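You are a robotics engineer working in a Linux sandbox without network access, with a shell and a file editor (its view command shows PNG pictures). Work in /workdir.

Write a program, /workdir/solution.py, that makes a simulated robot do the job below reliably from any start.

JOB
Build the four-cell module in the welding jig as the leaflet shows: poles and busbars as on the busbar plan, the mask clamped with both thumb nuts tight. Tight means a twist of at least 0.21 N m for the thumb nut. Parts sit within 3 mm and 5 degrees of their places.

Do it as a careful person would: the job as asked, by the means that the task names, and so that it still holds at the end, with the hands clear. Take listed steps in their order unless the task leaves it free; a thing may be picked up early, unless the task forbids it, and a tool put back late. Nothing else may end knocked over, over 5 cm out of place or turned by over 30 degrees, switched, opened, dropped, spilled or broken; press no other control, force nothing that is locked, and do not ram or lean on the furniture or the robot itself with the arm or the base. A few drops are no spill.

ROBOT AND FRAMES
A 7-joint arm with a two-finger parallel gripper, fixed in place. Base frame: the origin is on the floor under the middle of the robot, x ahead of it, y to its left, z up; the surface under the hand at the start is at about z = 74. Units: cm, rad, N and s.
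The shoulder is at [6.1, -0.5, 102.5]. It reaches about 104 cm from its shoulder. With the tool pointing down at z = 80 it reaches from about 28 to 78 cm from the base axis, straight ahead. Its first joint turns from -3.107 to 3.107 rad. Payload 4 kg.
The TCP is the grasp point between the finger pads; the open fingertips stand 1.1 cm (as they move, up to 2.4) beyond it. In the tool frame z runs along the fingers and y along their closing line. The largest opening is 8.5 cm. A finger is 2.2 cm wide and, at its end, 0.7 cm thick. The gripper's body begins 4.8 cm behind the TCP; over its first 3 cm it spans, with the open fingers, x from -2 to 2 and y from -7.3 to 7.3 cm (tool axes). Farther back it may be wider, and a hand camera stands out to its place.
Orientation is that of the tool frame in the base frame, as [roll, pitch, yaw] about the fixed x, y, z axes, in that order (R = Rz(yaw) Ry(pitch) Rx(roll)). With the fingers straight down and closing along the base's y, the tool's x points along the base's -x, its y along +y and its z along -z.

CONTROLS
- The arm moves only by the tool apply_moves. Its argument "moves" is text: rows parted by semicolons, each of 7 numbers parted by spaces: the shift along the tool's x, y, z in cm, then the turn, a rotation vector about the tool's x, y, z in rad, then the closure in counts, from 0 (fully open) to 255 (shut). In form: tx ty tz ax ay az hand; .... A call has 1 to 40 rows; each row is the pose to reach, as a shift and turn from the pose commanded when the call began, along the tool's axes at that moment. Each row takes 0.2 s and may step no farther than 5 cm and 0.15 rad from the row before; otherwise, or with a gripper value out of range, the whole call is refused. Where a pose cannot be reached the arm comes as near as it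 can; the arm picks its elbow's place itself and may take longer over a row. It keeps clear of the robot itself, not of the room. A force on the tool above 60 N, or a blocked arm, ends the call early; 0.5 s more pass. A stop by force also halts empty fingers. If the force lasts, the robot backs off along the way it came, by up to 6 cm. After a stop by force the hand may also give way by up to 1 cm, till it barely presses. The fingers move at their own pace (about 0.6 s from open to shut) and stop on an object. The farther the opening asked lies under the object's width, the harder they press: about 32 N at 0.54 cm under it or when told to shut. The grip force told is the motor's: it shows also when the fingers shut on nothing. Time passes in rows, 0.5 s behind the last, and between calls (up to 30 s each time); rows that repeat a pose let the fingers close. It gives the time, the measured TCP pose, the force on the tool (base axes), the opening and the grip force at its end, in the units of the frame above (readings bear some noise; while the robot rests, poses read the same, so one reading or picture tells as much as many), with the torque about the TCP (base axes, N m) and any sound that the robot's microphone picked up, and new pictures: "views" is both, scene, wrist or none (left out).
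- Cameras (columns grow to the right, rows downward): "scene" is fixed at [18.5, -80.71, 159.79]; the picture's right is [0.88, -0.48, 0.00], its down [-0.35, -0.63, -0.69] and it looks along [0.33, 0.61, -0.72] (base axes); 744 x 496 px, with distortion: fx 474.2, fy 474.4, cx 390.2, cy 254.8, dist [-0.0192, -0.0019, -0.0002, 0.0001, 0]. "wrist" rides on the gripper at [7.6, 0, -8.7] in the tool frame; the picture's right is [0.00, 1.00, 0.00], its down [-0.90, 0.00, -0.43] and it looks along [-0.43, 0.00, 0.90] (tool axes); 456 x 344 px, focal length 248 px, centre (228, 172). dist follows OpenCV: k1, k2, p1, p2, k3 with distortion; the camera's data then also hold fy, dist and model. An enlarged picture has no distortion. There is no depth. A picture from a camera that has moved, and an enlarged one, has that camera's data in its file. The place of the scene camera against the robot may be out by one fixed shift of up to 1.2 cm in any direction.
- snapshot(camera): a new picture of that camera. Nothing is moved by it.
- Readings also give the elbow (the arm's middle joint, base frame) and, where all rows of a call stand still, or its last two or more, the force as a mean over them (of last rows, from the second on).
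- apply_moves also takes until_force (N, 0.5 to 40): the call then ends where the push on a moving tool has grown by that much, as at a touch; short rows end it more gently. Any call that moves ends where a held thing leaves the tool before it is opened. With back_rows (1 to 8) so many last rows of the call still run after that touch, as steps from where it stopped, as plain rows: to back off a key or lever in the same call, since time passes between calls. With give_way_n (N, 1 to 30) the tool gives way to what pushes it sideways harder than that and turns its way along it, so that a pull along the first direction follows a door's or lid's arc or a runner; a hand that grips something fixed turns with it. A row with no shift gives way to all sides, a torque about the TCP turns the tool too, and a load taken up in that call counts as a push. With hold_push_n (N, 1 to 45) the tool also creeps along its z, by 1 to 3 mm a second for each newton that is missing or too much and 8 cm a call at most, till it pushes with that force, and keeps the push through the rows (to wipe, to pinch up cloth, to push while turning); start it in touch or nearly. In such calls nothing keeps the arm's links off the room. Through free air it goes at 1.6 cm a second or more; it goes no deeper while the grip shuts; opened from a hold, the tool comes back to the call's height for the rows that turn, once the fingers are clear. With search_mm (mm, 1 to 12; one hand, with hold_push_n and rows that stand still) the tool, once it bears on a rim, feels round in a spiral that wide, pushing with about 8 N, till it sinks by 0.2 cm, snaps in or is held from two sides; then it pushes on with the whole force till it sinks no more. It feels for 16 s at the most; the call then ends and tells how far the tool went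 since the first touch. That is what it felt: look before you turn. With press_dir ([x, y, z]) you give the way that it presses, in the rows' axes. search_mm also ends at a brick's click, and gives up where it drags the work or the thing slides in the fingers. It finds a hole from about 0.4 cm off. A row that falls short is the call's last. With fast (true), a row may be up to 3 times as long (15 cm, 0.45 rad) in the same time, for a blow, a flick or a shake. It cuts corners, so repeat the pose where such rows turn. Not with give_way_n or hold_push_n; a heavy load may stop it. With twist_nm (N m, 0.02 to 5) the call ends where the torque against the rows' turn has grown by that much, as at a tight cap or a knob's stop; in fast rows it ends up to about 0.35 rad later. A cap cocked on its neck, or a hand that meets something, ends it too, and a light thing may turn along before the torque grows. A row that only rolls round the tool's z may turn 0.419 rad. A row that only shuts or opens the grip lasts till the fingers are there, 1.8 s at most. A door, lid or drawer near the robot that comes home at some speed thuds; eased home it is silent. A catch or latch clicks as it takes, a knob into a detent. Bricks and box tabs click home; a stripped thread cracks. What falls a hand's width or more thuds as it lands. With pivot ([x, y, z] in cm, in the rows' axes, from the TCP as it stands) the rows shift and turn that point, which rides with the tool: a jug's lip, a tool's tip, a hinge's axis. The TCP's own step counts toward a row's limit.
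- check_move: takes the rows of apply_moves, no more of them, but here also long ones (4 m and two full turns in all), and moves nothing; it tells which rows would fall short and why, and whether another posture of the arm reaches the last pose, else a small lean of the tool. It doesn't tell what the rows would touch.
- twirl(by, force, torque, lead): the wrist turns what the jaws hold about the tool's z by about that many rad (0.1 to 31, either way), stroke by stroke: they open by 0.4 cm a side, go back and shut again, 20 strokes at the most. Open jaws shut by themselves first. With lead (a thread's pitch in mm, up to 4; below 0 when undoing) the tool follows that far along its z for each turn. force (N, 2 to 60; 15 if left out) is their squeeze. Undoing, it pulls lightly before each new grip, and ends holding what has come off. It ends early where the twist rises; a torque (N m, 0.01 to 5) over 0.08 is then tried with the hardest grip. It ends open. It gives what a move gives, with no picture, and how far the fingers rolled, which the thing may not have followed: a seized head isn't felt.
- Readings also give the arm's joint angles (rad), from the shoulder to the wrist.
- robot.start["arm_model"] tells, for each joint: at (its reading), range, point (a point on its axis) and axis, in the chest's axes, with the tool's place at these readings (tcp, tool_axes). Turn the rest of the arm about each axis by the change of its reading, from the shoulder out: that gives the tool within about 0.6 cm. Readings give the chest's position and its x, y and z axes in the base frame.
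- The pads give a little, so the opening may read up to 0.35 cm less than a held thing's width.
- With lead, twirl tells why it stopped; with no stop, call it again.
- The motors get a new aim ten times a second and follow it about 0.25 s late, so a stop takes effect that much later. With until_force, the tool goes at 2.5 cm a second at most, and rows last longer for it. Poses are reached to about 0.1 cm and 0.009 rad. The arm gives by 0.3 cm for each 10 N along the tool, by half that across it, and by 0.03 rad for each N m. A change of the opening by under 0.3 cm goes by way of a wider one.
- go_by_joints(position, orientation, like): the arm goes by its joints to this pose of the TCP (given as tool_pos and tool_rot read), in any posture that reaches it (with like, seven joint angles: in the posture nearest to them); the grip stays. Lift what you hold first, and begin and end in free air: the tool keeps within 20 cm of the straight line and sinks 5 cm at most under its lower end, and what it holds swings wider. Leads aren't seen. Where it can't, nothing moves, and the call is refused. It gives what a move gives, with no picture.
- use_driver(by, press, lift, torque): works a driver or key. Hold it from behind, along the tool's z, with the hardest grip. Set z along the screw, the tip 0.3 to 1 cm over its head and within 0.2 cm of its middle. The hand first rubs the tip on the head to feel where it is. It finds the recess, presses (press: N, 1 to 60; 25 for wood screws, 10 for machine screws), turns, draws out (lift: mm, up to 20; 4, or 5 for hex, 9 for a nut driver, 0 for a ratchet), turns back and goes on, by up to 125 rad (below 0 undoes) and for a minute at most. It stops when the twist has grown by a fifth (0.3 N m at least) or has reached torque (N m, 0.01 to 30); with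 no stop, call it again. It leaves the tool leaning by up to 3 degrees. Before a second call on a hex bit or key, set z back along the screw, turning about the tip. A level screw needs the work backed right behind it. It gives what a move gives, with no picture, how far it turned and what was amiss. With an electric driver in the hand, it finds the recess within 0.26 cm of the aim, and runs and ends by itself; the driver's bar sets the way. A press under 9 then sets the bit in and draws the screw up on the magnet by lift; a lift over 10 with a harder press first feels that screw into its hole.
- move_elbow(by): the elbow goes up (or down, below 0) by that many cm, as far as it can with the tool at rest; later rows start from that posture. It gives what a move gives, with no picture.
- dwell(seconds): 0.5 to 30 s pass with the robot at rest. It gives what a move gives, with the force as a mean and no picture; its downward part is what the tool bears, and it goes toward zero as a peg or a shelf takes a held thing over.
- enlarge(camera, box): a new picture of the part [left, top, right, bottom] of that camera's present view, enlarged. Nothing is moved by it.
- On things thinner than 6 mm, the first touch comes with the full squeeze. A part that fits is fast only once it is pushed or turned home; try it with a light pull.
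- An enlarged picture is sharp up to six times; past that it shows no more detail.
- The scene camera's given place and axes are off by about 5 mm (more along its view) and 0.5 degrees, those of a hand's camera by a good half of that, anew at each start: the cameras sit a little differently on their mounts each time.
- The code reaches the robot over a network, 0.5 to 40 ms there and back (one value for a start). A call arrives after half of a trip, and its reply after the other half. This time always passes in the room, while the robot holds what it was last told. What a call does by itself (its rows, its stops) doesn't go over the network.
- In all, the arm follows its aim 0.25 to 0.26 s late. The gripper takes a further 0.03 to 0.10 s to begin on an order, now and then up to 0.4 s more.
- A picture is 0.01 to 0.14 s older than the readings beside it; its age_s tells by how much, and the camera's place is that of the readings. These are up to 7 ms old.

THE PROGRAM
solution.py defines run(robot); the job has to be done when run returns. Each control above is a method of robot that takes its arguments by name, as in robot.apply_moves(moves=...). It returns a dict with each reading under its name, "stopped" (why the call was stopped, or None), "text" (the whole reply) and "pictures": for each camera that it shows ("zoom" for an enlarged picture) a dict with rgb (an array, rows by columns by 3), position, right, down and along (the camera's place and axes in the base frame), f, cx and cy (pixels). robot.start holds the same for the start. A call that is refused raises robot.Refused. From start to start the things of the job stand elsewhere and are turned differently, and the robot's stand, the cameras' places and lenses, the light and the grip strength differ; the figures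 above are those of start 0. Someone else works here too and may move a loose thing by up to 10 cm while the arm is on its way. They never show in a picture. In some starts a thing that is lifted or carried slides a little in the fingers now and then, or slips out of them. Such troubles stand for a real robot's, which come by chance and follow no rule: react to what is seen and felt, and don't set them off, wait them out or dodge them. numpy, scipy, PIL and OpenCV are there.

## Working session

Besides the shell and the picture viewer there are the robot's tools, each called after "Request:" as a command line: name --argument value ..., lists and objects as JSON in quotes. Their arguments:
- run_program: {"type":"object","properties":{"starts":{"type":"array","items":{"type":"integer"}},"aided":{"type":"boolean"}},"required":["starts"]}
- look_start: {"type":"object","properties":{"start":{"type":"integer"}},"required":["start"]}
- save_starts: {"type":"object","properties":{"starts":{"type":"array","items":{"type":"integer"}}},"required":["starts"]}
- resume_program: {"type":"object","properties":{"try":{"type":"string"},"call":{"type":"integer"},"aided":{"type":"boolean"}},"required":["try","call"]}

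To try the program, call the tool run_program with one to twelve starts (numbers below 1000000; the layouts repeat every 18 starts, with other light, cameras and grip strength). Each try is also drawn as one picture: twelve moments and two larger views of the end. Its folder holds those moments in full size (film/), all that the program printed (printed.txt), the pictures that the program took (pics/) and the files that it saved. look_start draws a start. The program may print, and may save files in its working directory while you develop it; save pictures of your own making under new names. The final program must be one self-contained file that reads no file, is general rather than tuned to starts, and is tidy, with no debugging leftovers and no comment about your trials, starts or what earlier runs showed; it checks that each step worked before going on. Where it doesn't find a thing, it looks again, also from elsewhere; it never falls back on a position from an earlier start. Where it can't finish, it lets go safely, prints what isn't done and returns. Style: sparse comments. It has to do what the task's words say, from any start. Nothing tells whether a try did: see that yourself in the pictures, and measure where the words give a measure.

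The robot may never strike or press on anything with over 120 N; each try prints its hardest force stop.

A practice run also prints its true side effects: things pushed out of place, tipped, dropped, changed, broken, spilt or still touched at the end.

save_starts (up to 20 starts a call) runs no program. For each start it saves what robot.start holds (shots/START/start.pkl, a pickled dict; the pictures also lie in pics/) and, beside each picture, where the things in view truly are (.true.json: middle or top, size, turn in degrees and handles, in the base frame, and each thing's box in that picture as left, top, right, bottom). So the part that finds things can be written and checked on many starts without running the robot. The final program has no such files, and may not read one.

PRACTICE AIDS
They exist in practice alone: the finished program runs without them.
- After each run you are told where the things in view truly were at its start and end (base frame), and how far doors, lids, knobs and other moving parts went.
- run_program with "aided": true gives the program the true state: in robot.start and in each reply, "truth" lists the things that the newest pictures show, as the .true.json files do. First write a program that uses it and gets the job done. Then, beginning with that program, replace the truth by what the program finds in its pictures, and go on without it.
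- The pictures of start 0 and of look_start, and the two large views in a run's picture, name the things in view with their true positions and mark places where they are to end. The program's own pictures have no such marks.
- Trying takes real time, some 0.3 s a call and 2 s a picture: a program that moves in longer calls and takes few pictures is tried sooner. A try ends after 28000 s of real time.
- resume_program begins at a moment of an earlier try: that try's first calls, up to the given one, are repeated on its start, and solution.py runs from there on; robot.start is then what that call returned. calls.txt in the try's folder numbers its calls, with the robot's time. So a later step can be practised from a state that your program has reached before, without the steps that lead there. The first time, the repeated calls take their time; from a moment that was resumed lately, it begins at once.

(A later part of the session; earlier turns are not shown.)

```bash
cd /workdir/dev; cat a_base.py b_arm.py c_vision.py
```

```text
"""Builds the four-cell module in the welding jig. Units: cm, rad, N."""
import collections
import functools
import itertools

import cv2
import numpy as np
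from scipy.spatial.transform import Rotation

PI = np.pi
EX, EY, EZ = np.eye(3)


class Trouble(Exception):
    """A step did not work out; `place` is where things may have changed."""

    def __init__(self, message, place=None):
        super().__init__(message)
        self.place = place


# ---------------------------------------------------------------- geometry

def unit(v):
    v = np.asarray(v, float)
    return v / np.maximum(np.linalg.norm(v, axis=-1, keepdims=True), 1e-12)


def wrap(angle):
    return (angle + PI) % (2 * PI) - PI


def rot(vector):
    return cv2.Rodrigues(np.asarray(vector, float))[0]


def rotvec(matrix):
    return Rotation.from_matrix(matrix).as_rotvec()


def pose(position=(0, 0, 0), rotation=None):
    T = np.eye(4)
    T[:3, 3] = position
    if rotation is not None:
        T[:3, :3] = rotation
    return T


def inv(T):
    return pose(-T[:3, :3].T @ T[:3, 3], T[:3, :3].T)


def apply(T, points):
    return np.asarray(points, float) @ T[:3, :3].T + T[:3, 3]


def shifted(T, shift):
    return pose(T[:3, 3] + shift, T[:3, :3])


def turned(T, vector, about):
    R = rot(vector)
    return pose(about + R @ (T[:3, 3] - about), R @ T[:3, :3])


def gap(A, B):
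    """Distance and angle between two poses."""
    cosine = (np.trace(A[:3, :3].T @ B[:3, :3]) - 1) / 2
    return np.linalg.norm(A[:3, 3] - B[:3, 3]), np.arccos(np.clip(cosine, -1, 1))


def blend(A, B, share):
    R = rot(share * rotvec(B[:3, :3] @ A[:3, :3].T)) @ A[:3, :3]
    return pose(A[:3, 3] + share * (B[:3, 3] - A[:3, 3]), R)


def dense(path, step=1.0):
    """The poses of a path with others between them."""
    poses = [path[0]]
    for A, B in zip(path, path[1:]):
        distance, angle = gap(A, B)
        count = int(max(distance, angle * 12) / step) + 1
        poses += [blend(A, B, (i + 1) / count) for i in range(count)]
    return np.array(poses)


def backed(T, distance):
    return shifted(T, -distance * T[:3, 2])


def lean(T):
    """The angle between a tool pose and straight down."""
    return np.arccos(np.clip(-T[..., 2, 2], -1, 1))


def axes(z, y):
    z = unit(z)
    y = unit(y - np.dot(y, z) * z)
    return np.column_stack([np.cross(y, z), y, z])


def heading(angle):
    return np.array([np.cos(angle), np.sin(angle), 0.0])


def aligning(a, b):
    """The smallest turn that takes direction a to direction b."""
    axis = np.cross(a, b)
    return unit(axis) * np.arctan2(np.linalg.norm(axis), np.dot(a, b))


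# ---------------------------------------------------------------- the arm

MAX_OPENING = 8.5
CAMERA_MOUNT = pose([7.64, 0, -8.64], axes([-0.4305, 0, 0.9026], np.array([-0.9026, 0, -0.4305])))


def closure(opening):
    return int(round(np.interp(opening, [0, 0.81, 1.87, 3.53, 5.23, 6.85, 8.51], [255, 230, 200, 150, 100, 50, 0])))


def tip_reach(opening):
    """How far the fingertips stand beyond the TCP."""
    return np.sqrt(5.715 ** 2 - (opening / 2 - 0.5) ** 2) - 3.25


class Arm:
    """Moves to poses given in the base frame and keeps track of the commanded pose."""

    def __init__(self, robot):
        self.robot = robot
        self.reply = robot.start
        self.aim = self.measured()
        self.grip, self.trail = closure(self.width), []
        model = robot.start["arm_model"]
        points = np.array(model["point"])
        self.shoulder = np.array(robot.start["chest position"]) + points[1] * [1, 0, 1]
        self.upper = np.linalg.norm(points[3] - points[1])
        self.fore = np.linalg.norm(points[5] - points[3])
        self.hand = np.linalg.norm(np.array(model["tcp"]) - points[5])

    @property
    def width(self):
        return self.reply["width"]

    @property
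    def force(self):
        return np.array(self.reply["ft_force"])

    def measured(self):
        return pose(self.reply["tool_pos"], Rotation.from_euler("xyz", self.reply["tool_rot"]).as_matrix())

    def forearm(self, position, z):
        """Shoulder-to-wrist distance and the forearm's direction, with the elbow up."""
        span = position - self.hand * z - self.shoulder
        length = np.linalg.norm(span)
        along = span / length
        up = unit(EZ - along[2] * along)
        cosine = np.clip((self.fore ** 2 + length ** 2 - self.upper ** 2) / (2 * self.fore * length), -1, 1)
        return length, along * cosine - up * np.sqrt(1 - cosine ** 2)

    def spin(self, T):
        """About the last joint's angle at this pose."""
        z = T[:3, 2]
        hinge = unit(np.cross(z, self.forearm(T[:3, 3], z)[1]))
        return -np.arctan2(np.cross(hinge, T[:3, 1]) @ z, hinge @ T[:3, 1])

    def with_spin(self, position, z, spin):
        hinge = unit(np.cross(z, self.forearm(position, z)[1]))
        return pose(position, axes(z, rot(-spin * z) @ hinge))

    def reaches(self, T, margin=0.0):
        position, z = T[:3, 3], T[:3, 2]
        length, forearm = self.forearm(position, z)
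        bend = np.arccos(np.clip(forearm @ z, -1, 1))
        wrist = (position - self.hand * z - self.shoulder) * [1, 1, 0]
        camera = apply(T, CAMERA_MOUNT[:3, 3])
        return bool(25.5 + margin < length < self.upper + self.fore - 0.7 - margin and 0.4 + 0.07 * margin < bend < 1.95
                    and np.linalg.norm(wrist) > 15 + 1.5 * margin
                    and unit(np.cross(z, forearm)) @ unit(np.cross(wrist, EZ)) > 0.12 * margin
                    and min(np.linalg.norm((p - self.shoulder)[:2]) for p in (position, camera)) > 17)

    def allows(self, T, margin=0.0):
        return self.reaches(T, margin) and abs(self.spin(T)) < 2.85

    def outward(self, position):
        return unit((position - self.shoulder) * [1, 1, 0])

    def present_spin(self):
        joint = self.reply["joint angles"][6]
        return joint + wrap(self.spin(self.aim) - joint)

    def twisted(self):
        """Whether the shoulder or the wrist has swung over to its other side, where the joints soon run out."""
        _, shoulder, upper, _, fore, wrist, _ = self.reply["joint angles"]
        return abs(upper) > (0.8 if shoulder < 0 else 2.0) or abs(fore) > 2.0 or wrist < 0

    def untwist(self, position):
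        """Goes by the joints to the usual posture: elbow up, tool straight down."""
        out = self.outward(position)
        angles = Rotation.from_matrix(self.with_spin(position, -EZ, 0)[:3, :3]).as_euler("xyz")
        self.call("go_by_joints", position=position.tolist(), orientation=angles.tolist(),
                  like=[float(np.arctan2(out[1], out[0])), 0.25, 0, 1.4, 0, 1.5, 0])
        self.aim = self.measured()

    def call(self, control, **arguments):
        try:
            self.reply = getattr(self.robot, control)(**arguments)
        except self.robot.Refused as refusal:
            raise Trouble("a call was refused (%s)" % refusal)
        return self.reply

    def send(self, poses, grips=None, **options):
        """One call of rows. Returns whether it ran to its end."""
        start, rows = self.aim, []
        for T, grip in zip(poses, grips or [self.grip] * len(poses)):
            step = inv(start) @ T
            rows.append("%.4f %.4f %.4f %.5f %.5f %.5f %d" % (*step[:3, 3], *rotvec(step[:3, :3]), grip))
            self.grip = grip
        self.call("apply_moves", moves="; ".join(rows), **options)
        fine = not self.reply["stopped"] and "out of reach" not in self.reply["text"]
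        if fine and gap(self.measured(), poses[-1])[0] > 0.4:
            self.rest(1.0)
        now = self.measured()
        distance, angle = gap(now, poses[-1])
        if not fine or distance > 1.0 or angle > 0.06:
            self.aim = now
            self.trail = [start] + poses[:int(np.argmin([gap(now, T)[0] for T in poses]))]
            return False
        self.aim = poses[-1] if np.linalg.norm(self.force) > 5 else blend(poses[-1], now, 0.15)
        return True

    def follow(self, path, speed=3.5, **options):
        """Runs along a dense list of poses, easing in and out; speed is in cm a row."""
        poses = [self.aim] + list(path)
        lengths = [max(d / speed, a / min(0.135, speed * 0.06), 1e-6)
                   for d, a in (gap(A, B) for A, B in zip(poses, poses[1:]))]
        marks = np.r_[0, np.cumsum(lengths)]
        count = int(np.ceil(marks[-1] + (2 if speed > 1 and marks[-1] > 0.3 else 0)))
        pace = np.minimum(np.minimum(np.arange(1, count + 1), np.arange(count, 0, -1)) / 3, 1)
        if speed <= 1:
            pace[:] = 1
        rows = []
        for mark in np.cumsum(pace) / pace.sum() * marks[-1]:
            i = min(np.searchsorted(marks, mark, side="right"), len(lengths)) - 1
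            rows.append(blend(poses[i], poses[i + 1], (mark - marks[i]) / lengths[i]))
        return all(self.send(rows[i:i + 40], **options) for i in range(0, len(rows), 40))

    def arc(self, A, B, spin_a, spin_b, bow=(0, 0)):
        """Poses from A to B round the shoulder, the last joint turning evenly; bow bends them outward and up."""
        a, b = A[:3, 3] - self.shoulder, B[:3, 3] - self.shoulder
        ends = np.array([[np.hypot(v[0], v[1]), np.arctan2(v[1], v[0]), v[2]] for v in (a, b)])
        za, zb = (rot(-end[1] * EZ) @ T[:3, 2] for end, T in zip(ends, (A, B)))
        count = int(max(np.linalg.norm(a - b) / 3, abs(spin_a - spin_b) / 0.15, np.linalg.norm(za - zb) / 0.1)) + 1
        path = []
        for share in np.arange(1, count + 1) / count:
            bend = np.sin(PI * share) ** 0.7 * np.array([bow[0], 0, bow[1]])
            radius, angle, height = ends[0] + share * (ends[1] - ends[0]) + bend
            z = rot(angle * EZ) @ unit(za + share * (zb - za))
            path.append(self.with_spin(self.shoulder + radius * heading(angle) + height * EZ, z,
                                       spin_a + share * (spin_b - spin_a)))
        return path

    def set_opening(self, opening):
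        self.send([self.aim] * 3, [closure(opening)] * 3)

    def twirl(self, angle, torque, pitch):
        """Turns what is between the fingers along its thread. Returns how far, and whether the torque was met."""
        reply = self.call("twirl", by=float(angle), force=15, torque=torque, lead=float(np.copysign(10 * pitch, angle)))
        self.aim, self.grip = self.measured(), closure(self.width)
        return abs(reply["fingers rolled"]), "torque asked" in (reply["stopped"] or "")

    def rest(self, seconds=0.5):
        """Stands still; returns the mean force on the tool."""
        return np.array(self.call("dwell", seconds=seconds)["mean force"])


# ---------------------------------------------------------------- pictures and shapes

class View:
    """One wrist picture. `fix` is the camera's true pose against the one it reports."""

    fix = np.eye(4)
    gain = np.ones(3)

    def __init__(self, picture, opening):
        self.rgb = picture["rgb"]
        self.f = picture["f"]
        self.centre = np.array([picture["cx"], picture["cy"]]) - 0.5
        self.size = np.array(self.rgb.shape[1::-1])
        self.reported = pose(picture["position"], axes(picture["along"], np.array(picture["down"])))
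        self.tool = self.reported @ inv(CAMERA_MOUNT)
        self.opening = opening
        self.cache = {}

    @property
    def pose(self):
        return self.reported @ View.fix

    @property
    def eye(self):
        return self.pose[:3, 3]

    def project(self, points):
        local = apply(inv(self.pose), points)
        depth = np.maximum(local[..., 2], 1e-3)
        return local[..., :2] / depth[..., None] * self.f + self.centre, depth

    def rays(self, pixels):
        flat = (np.asarray(pixels, float) - self.centre) / self.f
        return unit(np.concatenate([flat, np.ones_like(flat[..., :1])], -1)) @ self.pose[:3, :3].T

    def on_level(self, pixels, height):
        rays = self.rays(pixels)
        return self.eye + rays * ((height - self.eye[2]) / np.minimum(rays[..., 2], -1e-3))[..., None]

    def inside(self, pixels, border=2):
        return np.all((pixels >= border) & (pixels <= self.size - 1 - border), axis=-1)

    def smooth(self):
        if "smooth" not in self.cache:
            self.cache["smooth"] = cv2.GaussianBlur(16 * np.sqrt(self.rgb.astype(np.float32) + 4), (0, 0), 0.7)
        return self.cache["smooth"]


def sample(image, pixels):
    """Bilinear values of an image at an array of pixel positions."""
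    flat = pixels.reshape(-1, 2).astype(np.float32)
    padded = np.zeros((-(-max(len(flat), 1) // 256) * 256, 2), np.float32)
    padded[:len(flat)] = flat
    values = cv2.remap(image, padded.reshape(-1, 256, 2), None, cv2.INTER_LINEAR, borderMode=cv2.BORDER_REPLICATE)
    return values.reshape((-1,) + image.shape[2:])[:len(flat)].reshape(pixels.shape[:-1] + image.shape[2:])


class Shape:
    """A thing's edges, its solid blocks and its coloured faces, in its own frame."""

    def __init__(self, name, step=0.4):
        self.name, self.step = name, step
        self.rows, self.blocks, self.spots = [], [], []

    def add(self, points, tangents, a, b, radius, weight, side=0):
        count = len(points)
        columns = [np.broadcast_to(v, (count, 3)) for v in (points, tangents, a, b)]
        self.rows.append(np.hstack(columns + [np.tile([radius, weight, side], (count, 1))]))

    def spread(self, p, q, margin):
        p, q = np.asarray(p, float), np.asarray(q, float)
        length = np.linalg.norm(q - p)
        count = max(1, int(length / self.step + 0.37))
        marks = margin + (np.arange(count) + 0.5) / count * (length - 2 * margin)
        return p + marks[:, None] * unit(q - p), unit(q - p)

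    def line(self, p, q, a, b=None, radius=0.0, weight=1.0):
        """An edge between faces with normals a and b, or a painted line on face a."""
        self.add(*self.spread(p, q, radius), a, a if b is None else b, radius, weight)

    def ring(self, centre, radius, normal=EZ, wall=0, count=12, weight=1.0):
        """A circle on a face: the rim of a boss (wall 1), of a hole (-1) or a painted one."""
        out = np.array([heading(2 * PI * (i + 0.5) / count) for i in range(count)])
        self.add(centre + radius * out, np.cross(EZ, out), normal, wall * out if wall else normal, 0, weight)

    def sides(self, p, q, radius, weight=1.0):
        """The two outlines of a round bar."""
        for side in (1, -1):
            self.add(*self.spread(p, q, 0), EZ, EZ, radius, weight, side)

    def block(self, low, high, round_=False):
        low, high = np.minimum(low, high), np.maximum(low, high)
        self.blocks.append(np.r_[(low + high) / 2, (high - low) / 2, round_])

    def box(self, low, high, radius=0.0, weight=1.0, bottom=True):
        self.block(low, high)
        corners = np.sort([low, high], axis=0)
        for k, i, j in itertools.product(range(3), (0, 1), (0, 1)):
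            m, n = (k + 1) % 3, (k + 2) % 3
            p = corners[0].copy()
            p[m], p[n] = corners[i, m], corners[j, n]
            q = p.copy()
            q[k] = corners[1, k]
            a, b = np.eye(3)[m] * (2 * i - 1), np.eye(3)[n] * (2 * j - 1)
            if bottom or min(a[2], b[2]) > -1:
                self.line(p, q, a, b, radius, weight)

    def rod(self, x, y, low, high, radius, weight=1.0, cap=1.0):
        self.block([x - radius, y - radius, low], [x + radius, y + radius, high], True)
        if weight:
            self.sides([x, y, low], [x, y, high], radius, weight)
        if cap:
            self.ring(np.array([x, y, high]), radius, EZ, 1, weight=cap)

    def paint(self, colour, low, high, normal, step=0.6):
        ranges = [a + (np.arange(n) + 0.5) / n * (b - a)
                  for a, b in zip(low, high) for n in [max(1, round(abs(b - a) / step))]]
        points = np.array(list(itertools.product(*ranges)))
        self.spots.append(np.hstack([points, np.tile(np.r_[normal, colour], (len(points), 1))]))

    def done(self):
        self.rows = np.vstack(self.rows) if self.rows else np.zeros((0, 15))
        self.spots = np.vstack(self.spots) if self.spots else np.zeros((0, 7))
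        self.blocks = np.array(self.blocks)
        self.halves = self.blocks[:, 3:6] * (1 - self.blocks[:, 6:] * [0.18, 0.18, 0])
        self.low = (self.blocks[:, :3] - self.blocks[:, 3:6]).min(0)
        self.high = (self.blocks[:, :3] + self.blocks[:, 3:6]).max(0)
        self.middle = (self.low + self.high) / 2
        self.radius = np.linalg.norm(self.high - self.low) / 2
        return self


class Body:
    """A shape at a pose: in the base frame, or in the tool frame while it is held."""

    def __init__(self, shape, T, held=False):
        self.shape, self.T, self.held = shape, T, held
        self.score = 0.0

    def seen_from(self, view):
        return view.tool @ self.T if self.held else self.T

    @property
    def middle(self):
        return apply(self.T, self.shape.middle)


def clearance(shape, poses, bodies, cap=3.0):
    """For each pose of the shape, its gap to the nearest of the bodies (below zero where they overlap)."""
    poses = np.reshape(poses, (-1, 4, 4))
    result = np.full(len(poses), float(cap))
    halves = shape.halves
    middles = poses[:, :3, :3] @ shape.middle + poses[:, :3, 3]
    for body in bodies:
        spans = np.linalg.norm(middles - body.middle, axis=1)
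        near = np.flatnonzero(spans < shape.radius + body.shape.radius + cap)
        if not len(near):
            continue
        local = inv(body.T) @ poses[near]
        centres = shape.blocks[:, :3] @ local[:, :3, :3].transpose(0, 2, 1) + local[:, None, :3, 3]
        extents = halves @ np.abs(local[:, :3, :3]).transpose(0, 2, 1)
        apart = centres[:, :, None] - body.shape.blocks[:, :3]
        gaps = (np.abs(apart) - extents[:, :, None] - body.shape.halves).max(3)
        p, i, k = np.nonzero(gaps < cap)
        R, t, a, b = local[p, :3, :3], apart[p, i, k], body.shape.halves[k], halves[i]
        Q = np.abs(R)
        faces = np.abs(np.einsum("ni,nij->nj", t, R)) - np.einsum("ni,nij->nj", a, Q) - b
        one, two = [1, 2, 0], [2, 0, 1]
        edges = (np.abs(t[:, two, None] * R[:, one] - t[:, one, None] * R[:, two])
                 - a[:, one, None] * Q[:, two] - a[:, two, None] * Q[:, one]
                 - b[:, None, one] * Q[:, :, two] - b[:, None, two] * Q[:, :, one])
        edges = np.where(Q < 0.999, edges / np.sqrt(np.maximum(1 - Q * Q, 1e-6)), -np.inf)
        np.minimum.at(result, near[p], np.maximum(gaps[p, i, k], np.maximum(faces.max(1), edges.max((1, 2)))))
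    return result


def lowest(shape, T):
    return np.min(apply(T, shape.blocks[:, :3])[:, 2] - shape.blocks[:, 3:6] @ np.abs(T[2, :3]))


def blocked(points, eye, shape, T, grow):
    """Which points the shape hides from the eye."""
    back = inv(T)
    start, end = apply(back, points), apply(back, eye)
    hidden = np.zeros(len(points), bool)
    way = end - start
    share = np.clip(np.sum((shape.middle - start) * way, 1) / np.sum(way * way, 1), 0, 1)
    near = np.linalg.norm(start + share[:, None] * way - shape.middle, axis=1) < shape.radius + abs(grow) * 2
    if not near.any():
        return hidden
    way = way[near]
    skip = (0.04 + 2.5 * max(grow, 0)) / np.linalg.norm(way, axis=1)[:, None]
    way = np.where(np.abs(way) < 1e-9, 1e-9, way)[:, None]
    start = start[near, None] - shape.blocks[:, :3]
    half = np.maximum(shape.blocks[:, 3:6] + grow, 1e-3)
    a, b = (-half - start) / way, (half - start) / way
    enter, leave = np.minimum(a, b).max(2), np.maximum(a, b).min(2)
    rods = shape.blocks[:, 6] > 0
    if rods.any():
        s, w = start[:, rods, :2], way[..., :2]
        ww = np.sum(w * w, 2)
        mid = -np.sum(s * w, 2) / ww
        spare = mid ** 2 - (np.sum(s * s, 2) - half[rods, 0] ** 2) / ww
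        chord = np.where(spare > 0, np.sqrt(np.abs(spare)), -1)
        enter[:, rods] = np.maximum(enter[:, rods], mid - chord)
        leave[:, rods] = np.minimum(leave[:, rods], mid + chord)
    hidden[near] = np.any(np.minimum(leave, 1) > np.maximum(enter, skip), axis=1)
    return hidden


def in_sight(points, view, others, own=None):
    """Which points lie in the picture and are hidden neither by the hand nor by the other bodies."""
    pixels, depth = view.project(points)
    clear = view.inside(pixels) & (depth > 2)
    screens = [(hand_shape(view.opening), view.tool, 0.05)]
    screens += [(body.shape, body.seen_from(view), -0.02 if body is own else 0.04) for body in others
                if body.shape not in (TABLE, WALL)]
    for shape, T, grow in screens:
        if clear.any():
            clear[clear] = ~blocked(points[clear], view.eye, shape, T, grow)
    return clear


def outline(shape, T, eye):
    """The shape's edge points as seen from the eye, in its own frame: points, tangents and weights."""
    rows = shape.rows
    points, tangents, a, b = rows[:, 0:3], rows[:, 3:6], rows[:, 6:9], rows[:, 9:12]
    radius, weight, side = rows[:, 12:13], rows[:, 13], rows[:, 14:15]
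    sight = unit(apply(inv(T), eye) - points)
    front_a, front_b = np.sum(a * sight, 1), np.sum(b * sight, 1)
    across = np.cross(tangents, sight)
    slant = np.linalg.norm(across, axis=1)
    across = unit(across)
    painted = np.sum(a * b, 1) > 0.99
    crease = (front_a > 0) & (front_b > 0) & ~painted
    out = np.where(crease[:, None], unit(a + b), across * np.sign(np.sum(across * (a + b), 1))[:, None])
    moved = np.where(side != 0, points + radius * side * across, points + radius * (out - a - b))
    shows = (side[:, 0] != 0) | (np.maximum(front_a, front_b) > 0.15)
    return moved, tangents, weight * shows * (slant > 0.2) * np.where(crease, 0.3, 1.0)


class Edges:
    """The steps in a picture that lie near a body's predicted edges."""

    def __init__(self, body, view, scene, reach):
        self.body, self.view = body, view
        T = body.seen_from(view)
        points, tangents, weight = outline(body.shape, T, view.eye)
        keep = weight > 0
        keep[keep] = in_sight(apply(T, points[keep]), view, [b for b in scene if b is not body] + [body], body)
        self.index = np.flatnonzero(keep)
        self.points, self.weight = points[keep], weight[keep]
        self.count = len(self.points)
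        if not self.count:
            return
        pixels, depth = view.project(apply(T, self.points))
        along = unit(view.project(apply(T, self.points + 0.01 * tangents[keep]))[0] - pixels)
        self.pixels, self.normal, self.scale = pixels, along[:, ::-1] * [1, -1], depth / view.f
        span = int(np.clip(reach / self.scale.min(), 2, 45)) + 2
        offsets = np.arange(-span, span + 1.0)
        grid = pixels[:, None] + offsets[:, None] * self.normal[:, None]
        profile = sum(sample(view.smooth(), grid + s * along[:, None]) for s in (-1.5, 0, 1.5)) / 3
        slope = np.linalg.norm(profile[:, 2:] - profile[:, :-2], axis=2) / 2
        left, mid, right = slope[:, :-2], slope[:, 1:-1], slope[:, 2:]
        place = offsets[2:-2] + 0.5 * (left - right) / np.minimum(left - 2 * mid + right, -1e-6)
        peak = (mid > left) & (mid >= right) & (mid > 2.0) & view.inside(grid[:, 2:-2], 1)
        peak &= np.abs(place) <= np.maximum(reach / self.scale, 2)[:, None]
        strength = np.where(peak, mid, 0)
        best = np.argsort(-strength, axis=1)[:, :4]
        self.strength, self.place = (np.take_along_axis(v, best, 1) for v in (strength, place))
        self.trust = np.sqrt(self.strength / (self.strength[:, :1] + 1e-6)) * np.minimum(self.strength / 6, 1)

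    def misses(self, tolerance):
        """World points, their distances (cm) from the likeliest steps, and how far these count."""
        world = apply(self.body.seen_from(self.view), self.points)
        moved = np.sum((self.view.project(world)[0] - self.pixels) * self.normal, 1)
        miss = (moved[:, None] - self.place) * self.scale[:, None]
        width = np.maximum(tolerance, 0.6 * self.scale)[:, None]
        liking = self.trust / (1 + (miss / width) ** 2)
        pick = np.argmax(liking, 1)[:, None]
        miss, liking = (np.take_along_axis(v, pick, 1)[:, 0] for v in (miss, liking))
        return world, miss, liking

    def pull(self, world):
        """Change of the miss for a shift of each world point."""
        camera = self.view.pose
        local = apply(inv(camera), world)
        tilt = -np.sum(self.normal * local[:, :2], 1) / local[:, 2]
        return np.column_stack([self.normal, tilt]) @ camera[:3, :3].T


FREE = np.array([2.0, 2.0, 2.0, 0.5, 0.5, 0.5])
LEVEL = np.array([2.0, 2.0, 0.05, 0.001, 0.001, 0.5])
RESTING = np.array([2.0, 2.0, 0.01, 0.001, 0.001, 0.5])
MOUNT = np.array([0.3, 0.3, 0.3, 0.006, 0.006, 0.006])


def offset(T, origin, about):
    return np.r_[apply(T, about) - apply(origin, about), rotvec(T[:3, :3] @ origin[:3, :3].T)]


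def fit(bodies, views, scene=(), reaches=(0.5, 0.25, 0.12), slack=FREE, anchors=None, calibrate=False):
    """Moves the bodies (and, to calibrate, the camera) till their edges lie on those in the pictures.

    `slack` is how far each of a pose's six numbers may be expected to lie from the anchor pose.
    Each body's score becomes the share of its edges that were found.
    """
    anchors = anchors or [body.T.copy() for body in bodies]
    size = 6 * len(bodies) + 6
    stiffness = np.r_[np.tile(slack, len(bodies)), MOUNT if calibrate else np.full(6, 1e-7)] ** -2.0
    found = []
    for reach in reaches:
        found = [(i, Edges(body, view, scene, reach)) for i, body in enumerate(bodies) for view in views]
        found = [(i, edges) for i, edges in found if edges.count]
        for tolerance in reach * np.array([0.7, 0.45, 0.3, 0.25]):
            drift = [offset(body.T, anchor, body.shape.middle) for body, anchor in zip(bodies, anchors)]
            drift.append(offset(View.fix, np.eye(4), np.zeros(3)) * calibrate)
            H, g = np.diag(stiffness), stiffness * np.concatenate(drift)
            for i, edges in found:
                world, miss, liking = edges.misses(tolerance)
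                pull, body, view = edges.pull(world), bodies[i], edges.view
                frame = view.tool[:3, :3] if body.held else np.eye(3)
                lever = world - apply(body.seen_from(view), body.shape.middle)
                J = np.zeros((edges.count, size))
                J[:, 6 * i:6 * i + 6] = np.hstack([pull @ frame, np.cross(lever, pull) @ frame])
                frame = view.reported[:3, :3]
                J[:, -6:] = -np.hstack([pull @ frame, np.cross(world - view.eye, pull) @ frame])
                weight = edges.weight * liking ** 2 / (0.06 ** 2 + edges.scale ** 2)
                H += J.T @ (J * weight[:, None])
                g += J.T @ (weight * miss)
            step = -np.linalg.solve(H, g).reshape(-1, 6)
            for body, change in zip(bodies, step):
                body.T = shifted(turned(body.T, change[3:], body.middle), change[:3])
            if calibrate:
                View.fix = pose(View.fix[:3, 3] + step[-1, :3], rot(step[-1, 3:]) @ View.fix[:3, :3])
    for i, body in enumerate(bodies):
        mine = [edges for j, edges in found if j == i]
        body.evidence = sum(edges.weight.sum() for edges in mine)
        body.score = sum(edges.weight @ edges.misses(0.06)[2] for edges in mine) / (body.evidence + 3)
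    return found
```

```bash
cd /workdir/dev; cat d_shapes.py g_move.py
```

```text
# ---------------------------------------------------------------- the things

GREEN, BLUE, RED, BLACK, CREAM, ORANGE, METAL, BRASS, COPPER, WHITE, HOLE, DARK, SHINY, EDGY, OPEN = range(15)
CELL_SEATS = (4.62, 1.54, -1.54, -4.62)
PLATE_SEATS = (7.22, -7.22)
SLOT_SEATS = (3.08, 0.0, -3.08)
POST_SEATS = (10.76, -10.76)
POLE_ROW = 1.6
WALL_TOP, STACK_TOP, BOSS_TOP, PIN_TOP, STUD_TOP = 4.44, 11.0, 11.4, 12.0, 14.95


@functools.cache
def gripper_shape(opening, whole):
    s = Shape("hand")
    tip, y = tip_reach(opening), opening / 2
    for k in (1, -1):
        s.block([-1.1, k * y, tip - 3.8], [1.1, k * (y + 0.7), tip])
        s.block([-0.8, k * y, tip - 3.8], [0.8, k * (y + 1.4), tip - 0.7])
        s.block([-1.6, k * (y + 0.2), tip - 7], [1.6, k * (y + 3.0), tip - 3.8])
    span = 6.3 + 0.14 * opening
    s.block([-2, -span, -9.6], [2, span, -4.8])
    if whole:
        s.block([-3.8, -4.2, -20], [3.8, 4.2, -7.8])
        s.block([-5.7, -1.6, -12.4], [-3.7, 1.6, -8.5])
        s.block([3.7, -1.5, -13.3], [9.8, 1.5, -8.2])
        s.block([0, -4.6, -17.3], [7.7, 4.6, -13.3])
        s.block([-4.8, -4.8, -36], [4.8, 4.8, -20])
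    return s.done()


def hand_shape(opening, whole=False):
    """The fingers and the palm; the whole hand also has the camera and the wrist."""
    return gripper_shape(round(float(opening), 1), whole)


def plain_shape(name, low, high):
    s = Shape(name)
    s.block(low, high)
    return s.done()


def jig_shape():
    s = Shape("jig", 0.5)
    s.box([-6.7, -13.4, -1.2], [5.0, 13.4, 0], 0.05, 0.5, bottom=False)
    s.paint(METAL, [-6, 10, 0], [4.5, 13, 0], EZ, 1.5)
    s.paint(METAL, [-6, -13, 0], [4.5, -10, 0], EZ, 1.5)
    s.paint(METAL, [-1.5, -7, 0], [1.5, 7, 0], EZ, 1.5)
    for x in (-6.34, -4.39):
        s.line([x, -6.16, 0], [x, 6.16, 0], EZ, weight=0.5)
    for y in (-6.16, 6.16):
        s.line([-6.34, y, 0], [-4.39, y, 0], EZ, weight=0.5)
    for k, y in enumerate(CELL_SEATS):
        s.paint(BLACK if k % 2 else RED, [-6.1, y - 1.3, 0], [-4.6, y + 1.3, 0], EZ)
    for k in (1, -1):
        s.block([k * 3.17, -9.43, 0], [k * 3.97, 9.43, WALL_TOP])
        s.block([-3.17, k * 8.49, 0], [3.17, k * 9.43, WALL_TOP])
        s.paint(CREAM, [k * 3.5, -9, WALL_TOP], [k * 3.5, 9, WALL_TOP], EZ, 1)
        s.paint(CREAM, [-3, k * 8.96, WALL_TOP], [3, k * 8.96, WALL_TOP], EZ, 1)
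        s.line([k * 3.97, -9.43, WALL_TOP], [k * 3.97, 9.43, WALL_TOP], EZ, k * EX, 0.1)
        s.line([-3.97, k * 9.43, WALL_TOP], [3.97, k * 9.43, WALL_TOP], EZ, k * EY, 0.1)
        s.line([-3.17, k * 8.49, WALL_TOP], [3.17, k * 8.49, WALL_TOP], EZ, -k * EY, 0.1)
        for m in (1, -1):
            s.line([k * 3.97, m * 9.43, 0], [k * 3.97, m * 9.43, WALL_TOP], k * EX, m * EY, 0.1)
            s.line([k * 3.17, m * 5.95, WALL_TOP], [k * 3.17, m * 8.49, WALL_TOP], EZ, -k * EX, 0.1)
            for near, far in ((0.22, 2.86), (3.3, 5.95)):
                s.block([k * 2.77, m * near, 0], [k * 3.17, m * far, WALL_TOP])
                s.line([k * 2.77, m * near, WALL_TOP], [k * 2.77, m * far, WALL_TOP], EZ, -k * EX, 0.08)
                s.line([k * 2.77, m * near, 0], [k * 2.77, m * near, WALL_TOP], -k * EX, -m * EY, 0.06, 0.5)
                s.line([k * 2.77, m * far, 0], [k * 2.77, m * far, WALL_TOP], -k * EX, m * EY, 0.06, 0.5)
        s.rod(0, k * POST_SEATS[0], 0, 12.5, 0.88, 0.7)
        s.rod(0, k * POST_SEATS[0], 12.5, STUD_TOP, 0.375)
    return s.done()


def rack_shape():
    s = Shape("rack", 1.0)
    s.box([-10.98, -11.48, -0.8], [10.98, 11.48, 0], 0.15, bottom=False)
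    s.paint(METAL, [-10.5, -11, 0], [10.5, 11, 0], EZ, 2.5)
    pockets = [(-6, y, 1.42) for y in (-7.5, -2.5, 2.5, 7.5)] + [(6, y, 1.27) for y in (3.5, 8.5)]
    for x, y, half in pockets + [(6, y, 0.2) for y in (-1.3, -5.1, -8.9)]:
        for k in (1, -1):
            s.box([x - 2.38, y + k * half, 0], [x + 2.38, y + k * (half + 0.5), 2.2], 0.05, 0.2, bottom=False)
    return s.done()


PEDESTALS = ((-4, 7.5), (-4, 0), (-4, -7.5), (-9, 7.5), (-9, 0))


def tray_shape():
    s = Shape("tray", 1.0)
    s.box([-13.48, -12.48, -0.8], [13.48, 12.48, 0], 0.15, bottom=False)
    s.paint(METAL, [-13, -12, 0], [13, 12, 0], EZ, 2.5)
    for x, y in PEDESTALS:
        s.block([x - 0.7, y - 1.8, 0], [x + 0.7, y + 1.8, 1.0])
    return s.done()


def sign_shape(name, width, height):
    """A board that leans back by 30 degrees: x runs up its face from the lower edge, z out of it."""
    s = Shape(name, 1.2)
    y = width / 2
    s.block([0, -y, -8], [height, y, 0])
    s.line([0, -y, 0], [0, y, 0], EZ, -EX)
    s.paint(WHITE, [0.6, -y, 0], [0.6, y, 0], EZ, 3)
    s.paint(GREEN, [-1.2, -y, 1.2], [-1.2, y, 1.2], EZ, 3)
    for k in (1, -1):
        s.line([0, k * y, 0], [height, k * y, 0], EZ, k * EY)
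        s.paint(WHITE, [0, k * (y - 0.6), 0], [height, k * (y - 0.6), 0], EZ, 2)
        s.paint(GREEN, [-1, k * (y + 1.2), 0], [7, k * (y + 1.2), 0], EZ, 0.8)
    return s.done()


def upright_shape(name, thickness, width, height, colour, radius):
    s = Shape(name)
    x, y = thickness / 2, width / 2
    s.box([-x, -y, 0], [x, y, height], radius)
    for k in (1, -1):
        s.paint(colour, [k * x, 0.2 - y, 0.2], [k * x, y - 0.2, height - 0.2], k * EX, 1.8)
        if thickness > 1:
            s.paint(colour, [0.2 - x, k * y, 0.2], [x - 0.2, k * y, height - 2], k * EY, 1.3)
            s.rod(0, k * POLE_ROW, height, BOSS_TOP, 0.54, 0.5, 0.5)
            s.rod(0, k * POLE_ROW, BOSS_TOP, PIN_TOP, 0.25, 0.5, 0)
    return s


def cell_shape():
    s = upright_shape("cell", 2.7, 5.4, STACK_TOP, BLUE, 0.17)
    s.line([-1.23, 0.48, STACK_TOP], [1.23, 0.48, STACK_TOP], EZ)
    s.paint(BLUE, [-1.1, -2.5, 0], [1.1, 2.5, 0], -EZ, 1.3)
    for k in (1, -1):
        s.paint(RED, [k * 0.9, 0.6, STACK_TOP], [k * 0.9, 2.5, STACK_TOP], EZ)
    s.paint(RED, [-0.7, 2.7, 9.7], [0.7, 2.7, 10.5], EY)
    return s.done()


def plate_shape():
    s = upright_shape("end plate", 2.4, 6.2, STACK_TOP, BLACK, 0.12)
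    s.paint(BLACK, [-1, -2.9, 0], [1, 2.9, 0], -EZ, 1.3)
    s.paint(BLACK, [-1, -0.8, STACK_TOP], [1, 0.8, STACK_TOP], EZ, 0.9)
    for k, normal in itertools.product((1, -1), (EZ, EX, -EX)):
        s.paint(BRASS, [0, k * POLE_ROW - 0.3, 11.35], [0, k * POLE_ROW + 0.3, 11.35], normal, 0.3)
    return s.done()


def separator_shape():
    s = upright_shape("separator", 0.3, 6.2, 9.8, CREAM, 0.03)
    s.paint(CREAM, [0, -3, 9.8], [0, 3, 9.8], EZ, 1.5)
    for k in (1, -1):
        s.paint(CREAM, [0, k * 3.1, 4.5], [0, k * 3.1, 9.6], k * EY, 1.7)
    return s.done()


def pole_places():
    return [np.array([x, y, 0]) for x in CELL_SEATS + PLATE_SEATS for y in (POLE_ROW, -POLE_ROW)]


def cover_shape():
    s = Shape("cover")
    s.box([-8.4, -2.7, 0], [8.4, 2.7, 0.4], 0.02)
    for z, normal in ((0.4, EZ), (0, -EZ)):
        for place in pole_places():
            s.ring(place + z * EZ, 0.65, normal, -1, 8)
        s.paint(ORANGE, [-8.4, -0.6, z], [8.4, 0.6, z], normal, 0.8)
        for y in (-2.45, 2.45):
            s.paint(ORANGE, [-8.4, y, z], [8.4, y, z], normal, 1.5)
    return s.done()


def mask_shape():
    s = Shape("mask")
    s.box([-12.2, -2.7, 1.3], [12.2, 2.7, 1.9], 0.02)
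    s.block([-7.8, -2.2, 0], [7.8, 2.2, 1.3])
    for place in pole_places():
        s.ring(place + 1.9 * EZ, 0.4, EZ, -1, 8)
        s.paint(HOLE, place + 1.9 * EZ, place + 1.9 * EZ, EZ)
        for radius in (0.4, 0.67):
            s.ring(place, radius, -EZ, 0, 6)
        for rim in (place + 0.54 * heading(k * PI / 2) for k in range(4)):
            s.paint(COPPER, rim, rim, -EZ)
    for k, (z, normal) in itertools.product((1, -1), ((1.9, EZ), (1.3, -EZ))):
        s.ring(np.array([k * POST_SEATS[0], 0, z]), 0.43, normal, -1, 10)
        s.paint(METAL, [0, -0.8, z], [k * 9.6, 0.8, z], normal, 1.6)
        s.paint(METAL, [k * 8.5, -2.7, z], [k * 12.2, 2.7, z], normal, 2.4)
    return s.done()


def busbar_shape(name, length, span, colour, sleeve):
    s = Shape(name, 0.25)
    s.box([-length / 2, -0.9, 0], [length / 2, 0.9, 0.15], 0.02)
    s.block([-0.445, -0.9, 0.15], [0.445, 0.9, 1.1])
    for k in (1, -1):
        for z, normal in ((0.15, EZ), (0, -EZ)):
            s.ring(np.array([k * span, 0, z]), 0.36, normal, -1, 10)
            for y in (-0.62, 0.62):
                s.paint(colour, [k * 0.6, y, z], [k * length / 2, y, z], normal, 0.5)
        s.line([k * 0.445, -0.9, 1.13], [k * 0.445, 0.9, 1.13], EZ, k * EX, 0.44)
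        s.paint(sleeve, [k * 0.445, -0.8, 0.3], [k * 0.445, 0.8, 0.8], k * EX, 0.4)
        arch = [(0.445, 0.15), (0.445, 0.69), (0.36, 0.95), (0.15, 1.11), (-0.15, 1.11), (-0.36, 0.95),
                (-0.445, 0.69), (-0.445, 0.15)]
        for (x0, z0), (x1, z1) in zip(arch, arch[1:]):
            s.line([x0, k * 0.9, z0], [x1, k * 0.9, z1], k * EY, unit([z1 - z0, 0, x0 - x1]), weight=0.7)
            rim = [0.4 * (x0 + x1), k * 0.9, 0.46 * (z0 + z1)]
            s.paint(sleeve, rim, rim, k * EY)
        s.paint(colour, [-length / 2, k * 0.9, 0.075], [length / 2, k * 0.9, 0.075], k * EY, 0.4)
    s.paint(sleeve, [-0.3, -0.8, 1.1], [0.3, 0.8, 1.1], EZ, 0.35)
    return s.done()


def nut_shape():
    """A knurled head on a narrow collar."""
    s = Shape("thumb nut", 0.25)
    s.rod(0, 0, 0.6, 1.68, 1.37, 1, 0)
    s.rod(0, 0, 0, 0.6, 0.89, 1, 0)
    s.ring(1.68 * EZ, 1.32, EZ, 1, 24)
    s.ring(0.6 * EZ, 1.36, -EZ, 1, 24)
    s.ring(0 * EZ, 0.89, -EZ, 1, 18)
    for z, normal in ((1.68, EZ), (0, -EZ)):
        s.ring(z * EZ, 0.42, normal, -1, 12)
    for out in (heading(k * PI / 4) for k in range(8)):
        for place, normal in ((0.9 * out + 1.68 * EZ, EZ), (0.66 * out, -EZ), (1.37 * out + 1.14 * EZ, out)):
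            s.paint(BRASS, place, place, normal)
    return s.done()


TABLE, DOT = plain_shape("table", [-100, -120, -20], [100, 120, 0]), plain_shape("dot", [-0.01] * 3, [0.01] * 3)
WALL, PADS = plain_shape("wall", [-150, 0, -80], [150, 20, 150]), plain_shape("pads", [-1.1, -5, -3.8], [1.1, 5, 0])
JIG, RACK, TRAY = jig_shape(), rack_shape(), tray_shape()
LEAFLET, PLAN = sign_shape("leaflet", 42, 30), sign_shape("plan", 30, 21.2)
CELL, PLATE, SEPARATOR = cell_shape(), plate_shape(), separator_shape()
COVER, MASK, NUT = cover_shape(), mask_shape(), nut_shape()
LINK = busbar_shape("link busbar", 4.68, 1.54, SHINY, SHINY)
RED_BAR = busbar_shape("red end busbar", 4.15, 1.3, COPPER, RED)
BLACK_BAR = busbar_shape("black end busbar", 4.15, 1.3, COPPER, DARK)
BUSBARS = (RED_BAR, BLACK_BAR, LINK)
SMALL = BUSBARS + (NUT,)
STOCK = {CELL: 4, PLATE: 2, COVER: 1, SEPARATOR: 3, MASK: 1, NUT: 2, RED_BAR: 1, BLACK_BAR: 1, LINK: 3}


# ---------------------------------------------------------------- moving about and looking

CRUISE = 19.0


class Mover:
    """Takes the hand across the table, clear of what stands there, and keeps the bench up to date."""

    def __init__(self, robot):
        self.robot, self.arm, self.bench = robot, Arm(robot), Bench()
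        self.held = self.leads = None
        self.setbacks = 0

    def room(self, poses, opening, held=None, but=None):
        """The gap that the hand and what it holds leave at each of the poses."""
        scene = self.bench.scene(but)
        gaps = clearance(hand_shape(opening, True), poses, scene)
        return gaps if held is None else np.minimum(gaps, clearance(held.shape, poses @ held.T, scene))

    def way_up(self, T, opening, held=None, but=None):
        """A path from T to the height at which the hand crosses the table, or None."""
        low = lowest(hand_shape(opening, True), T)
        if held is not None:
            low = min(low, lowest(held.shape, T @ held.T))
        rise = self.bench.ground + CRUISE - low
        if rise <= 0:
            return [T]
        inward = -self.arm.outward(T[:3, 3])
        ways = [[rise * EZ]] + [[min(first, rise) * EZ, rise * EZ + back * inward]
                                for back in (4, 8, 13, 18) for first in (12, 7, 3, 0.5)]
        ways.insert(5, [rise * T[:3, 2] / min(T[2, 2], -0.5)])
        ways += [[rise * EZ + back * inward] for back in (6, 12, -6)]
        best, best_gap = None, -0.15
        for way in ways:
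            path = [T] + [shifted(T, shift) for shift in way]
            if all(self.arm.reaches(P) for P in path[1:]):
                poses = dense(path)
                gaps = self.room(poses, opening, held, but)
                wanted = np.minimum(gaps[0] + 0.08 * np.arange(len(poses)), 1.2)
                if np.all(gaps >= wanted - 0.05):
                    return path
                if gaps.min() - min(gaps[0], 0.3) > best_gap:
                    best, best_gap = path, gaps.min() - min(gaps[0], 0.3)
        return best

    def check_hold(self):
        held = self.held
        if held is not None and (self.arm.width < 0.6 * held.reading - 0.05 or "left" in (self.arm.reply["stopped"] or "")):
            self.held = None
            raise Trouble("the %s slipped out of the fingers" % held.shape.name, apply(self.arm.aim @ held.T, held.shape.middle))

    def go(self, path, speed=3.5, **options):
        """Follows a path; anything but the touch that was asked for is trouble."""
        done = self.arm.follow(path, speed, **options)
        self.check_hold()
        if not done and not options:
            reason = self.arm.reply["stopped"]
            if reason:
                self.arm.follow([T for T in self.arm.trail[::-1] if gap(T, self.arm.aim)[0] < 8], 1.0)
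            raise Trouble("the arm was stopped: %s" % (reason or "out of reach"))
        return done

    def untwist(self):
        """Lifts the hand well clear, as far as the joints allow, and restores the arm's usual posture."""
        arm, ground = self.arm, self.bench.ground
        up = self.way_up(arm.aim, arm.width, self.held) or [arm.aim]
        arm.follow(up + [shifted(up[-1], 6 * EZ)] * arm.reaches(shifted(up[-1], 6 * EZ)))
        out = unit(arm.outward(arm.aim[:3, 3]) * [1, 0.5, 0] + 0.5 * EX)
        arm.untwist(arm.shoulder * [1, 1, 0] + 42 * out + (ground + 42) * EZ)
        self.check_hold()

    def travel(self, T):
        arm, opening = self.arm, self.arm.width
        if arm.twisted():
            self.untwist()
        up, down = (self.way_up(P, opening, self.held) for P in (arm.aim, T))
        if down is None:
            raise Trouble("there is no free way to the place")
        up = up or [arm.aim, backed(arm.aim, 10)]
        spin = arm.present_spin()
        spin += wrap(arm.spin(up[-1]) - spin)
        routes = []
        for bow in ((0, 0), (0, 4), (-6, 2), (-6, 8), (6, 4), (-14, 6), (-14, 14)):
            path = arm.arc(up[-1], down[-1], spin, arm.spin(down[-1]), bow)
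            merit_ = min(self.room(np.array(path), opening, self.held).min(), 1.8)
            routes.append((merit_ - 2 * (not all(arm.reaches(P) for P in path[:-1])), path))
            if routes[-1][0] >= 1.8:
                break
        merit_, path = max(routes, key=lambda route: round(route[0], 1))
        if merit_ < -1.7:
            raise Trouble("there is no free way across the table")
        self.go(up[1:] + path + down[-2::-1], 3.5 if self.held is None or self.held.firm else 1.5)

    def picture(self, target=None, radius=None):
        """The wrist camera's whole view, or the part of it round a point."""
        if target is None:
            return View(self.robot.snapshot(camera="wrist")["pictures"]["wrist"], self.arm.width)
        whole = self.robot.start["pictures"]["wrist"]
        size = np.array(whole["rgb"].shape[1::-1])
        local = apply(inv(self.arm.measured() @ CAMERA_MOUNT @ View.fix), target)
        half = np.clip(radius / local[2] * whole["f"] / size[1], 1 / 12, 0.5) * size
        centre = np.clip(local[:2] / local[2] * whole["f"] + size / 2, half, size - half)
        box = np.round(np.r_[centre - half, centre + half]).astype(int).tolist()
        return View(self.robot.enlarge(camera="wrist", box=box)["pictures"]["zoom"], self.arm.width)

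    def viewpoint(self, target, distance, spin, slant=(0, 0)):
        """A tool pose from which the camera looks at the target; slant leans the tool outward and to the left."""
        out = self.arm.outward(target)
        for farther, more in itertools.product((0, 5, 10), (0, 0.2, -0.2, 0.4, 0.6)):
            z = unit(-EZ + (slant[0] + more) * out + slant[1] * np.cross(EZ, out))
            T = self.arm.with_spin(target - 18 * z, z, spin)
            T = shifted(T, target - apply(T @ CAMERA_MOUNT, (distance + farther) * unit([0, -0.12, 1])))
            if self.arm.allows(T, 0.5) and self.room(T[None], MAX_OPENING)[0] > 2.5 and self.way_up(T, MAX_OPENING):
                return T
        return None

    def look_round(self, target, distance, stations, shots):
        """Pictures from several sides; a station is (spin, slant) and a shot is (point, radius)."""
        if abs(stations[0][0] - self.arm.present_spin()) > abs(stations[-1][0] - self.arm.present_spin()):
            stations = stations[::-1]
        views = []
        for spin, slant in stations:
            T = self.viewpoint(target, distance, spin, slant)
            if T is not None:
                self.travel(T)
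                self.arm.rest()
                views += [self.picture(*shot) for shot in shots]
        return views

    def survey(self, radius=46, turn=0.0):
        """Pictures of the whole table, in two sweeps that look opposite ways."""
        arm = self.arm
        sweeps = [[(angle, PI / 2 + turn) for angle in (1.0, 0.6, 0.15, -0.3, -0.75)],
                  [(angle, -PI / 2 + turn) for angle in (-1.15, -0.7, -0.25, 0.2, 0.65)]]
        views = []
        for angle, spin in sum(sweeps[::-1] if arm.present_spin() < 0 else sweeps, []):
            centre = np.r_[arm.shoulder[:2], self.bench.ground + 39]
            poses = np.array([arm.with_spin(centre + radius * heading(share * angle), -EZ, spin) for share in (1, 0.85, 0.7)])
            self.travel(poses[np.argmax(np.minimum(self.room(poses, MAX_OPENING), 1))])
            views.append(self.picture())
        return views

    def calibrate(self, overview):
        """Fixes the jig's place and the camera's seat on the hand from close views of the jig."""
        bench = self.bench
        middle = apply(bench.jig.T, [-0.5, 0, 4])
        stations = [(-2.2, (0.3, 0)), (-1.3, (0, 0.4)), (-0.4, (-0.15, -0.3)), (0.4, (0.45, 0)), (1.3, (0, -0.4)),
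                    (2.2, (0, 0.25))]
        views = self.look_round(middle, 29, stations, [(middle, 12)])
        bench.align([bench.jig, bench.tray, bench.rack], views + overview, (1.2, 0.7, 0.4, 0.2, 0.12, 0.1),
                    LEVEL + [0, 0, 0.3, 0, 0, 0], 0.54)
        bench.table.T[2, 3] = bench.jig.T[2, 3] - 1.2
        bench.tray.T[2, 3] = bench.rack.T[2, 3] = bench.ground + 0.8

    def look_again(self, place, distance=30, reach=28):
        """Looks at a part of the table from all round, forgets what has gone and finds what is missing."""
        bench = self.bench
        self.arm.set_opening(MAX_OPENING)
        middle = np.r_[place[:2], bench.ground + 4]
        stations = [(-2.2, (0.3, 0)), (-0.8, (0, 0.25)), (0.8, (0, -0.25)), (2.2, (0.1, 0))]
        views = self.look_round(middle, distance, stations, [(), (middle, 10)])
        if not views:
            return
        whole, close = views[::2], views[1::2]
        for body in [body for body in bench.loose if np.linalg.norm((body.middle - middle)[:2]) < 16]:
            bench.review(close if body.shape in SMALL else whole, [body])
        for tumbled in (False, True):
            bench.find_parts([shape for shape in STOCK if shape not in SMALL], whole, middle, 14, tumbled, 4)
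            bench.find_parts(SMALL, close, middle, 14, tumbled, 4)
            if reach > 14:
                bench.find_parts(STOCK, whole, middle, reach, tumbled, 4)

    def search_table(self):
        """Looks for missing parts all over the table, from high up."""
        bench = self.bench
        self.arm.set_opening(MAX_OPENING)
        views = self.survey(52, 0.5)
        bench.review(views, [body for body in bench.loose if body.shape not in SMALL])
        for tumbled in (False, True):
            bench.find_parts(STOCK, views, tumbled=tumbled, beyond=4)

    def hunt(self, shape):
        """Looks for a lost part where it was last seen, where it is kept, from high up, and patch by patch."""
        bench = self.bench
        if not self.leads:
            seen = [doubt.middle for doubt in bench.doubts if doubt.shape is shape]
            patches = [patch for step in (20, 17) for patch in bench.places(step, beyond=-4)]
            self.leads = iter(seen[:-3:-1] + [bench.holder(shape).middle, None] + patches)
        for place in self.leads:
            if place is None:
                self.search_table()
            else:
                self.look_again(place, 26, 14)
            if any(body.shape is shape for body in bench.loose):
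                return

    def take_stock(self):
        bench = self.bench
        self.arm.set_opening(MAX_OPENING)
        views = self.survey(turn=0.2 * self.setbacks)
        bench.find_fixtures(views)
        bench.find_parts([CELL, PLATE], views)
        self.calibrate(views)
        bench.find_parts([COVER, MASK, NUT], views)
        for holder, place, shapes in ((bench.rack, [6, -5, 5], [SEPARATOR]), (bench.tray, [-6.5, 0, 0.7], BUSBARS)):
            middle = apply(holder.T, place)
            close = self.look_round(middle, 27, [(-1.4, (0, 0)), (0.1, (0.25, 0)), (1.5, (0, 0))], [(middle, 13)])
            bench.find_parts(shapes, close, middle, 13)
        bench.find_parts([CELL, PLATE, COVER, MASK], views, tumbled=True)
        for holder in (bench.rack, bench.tray):
            if holder in map(bench.holder, bench.lacking(STOCK)):
                self.look_again(holder.middle)
        if bench.lacking(STOCK):
            self.search_table()
```

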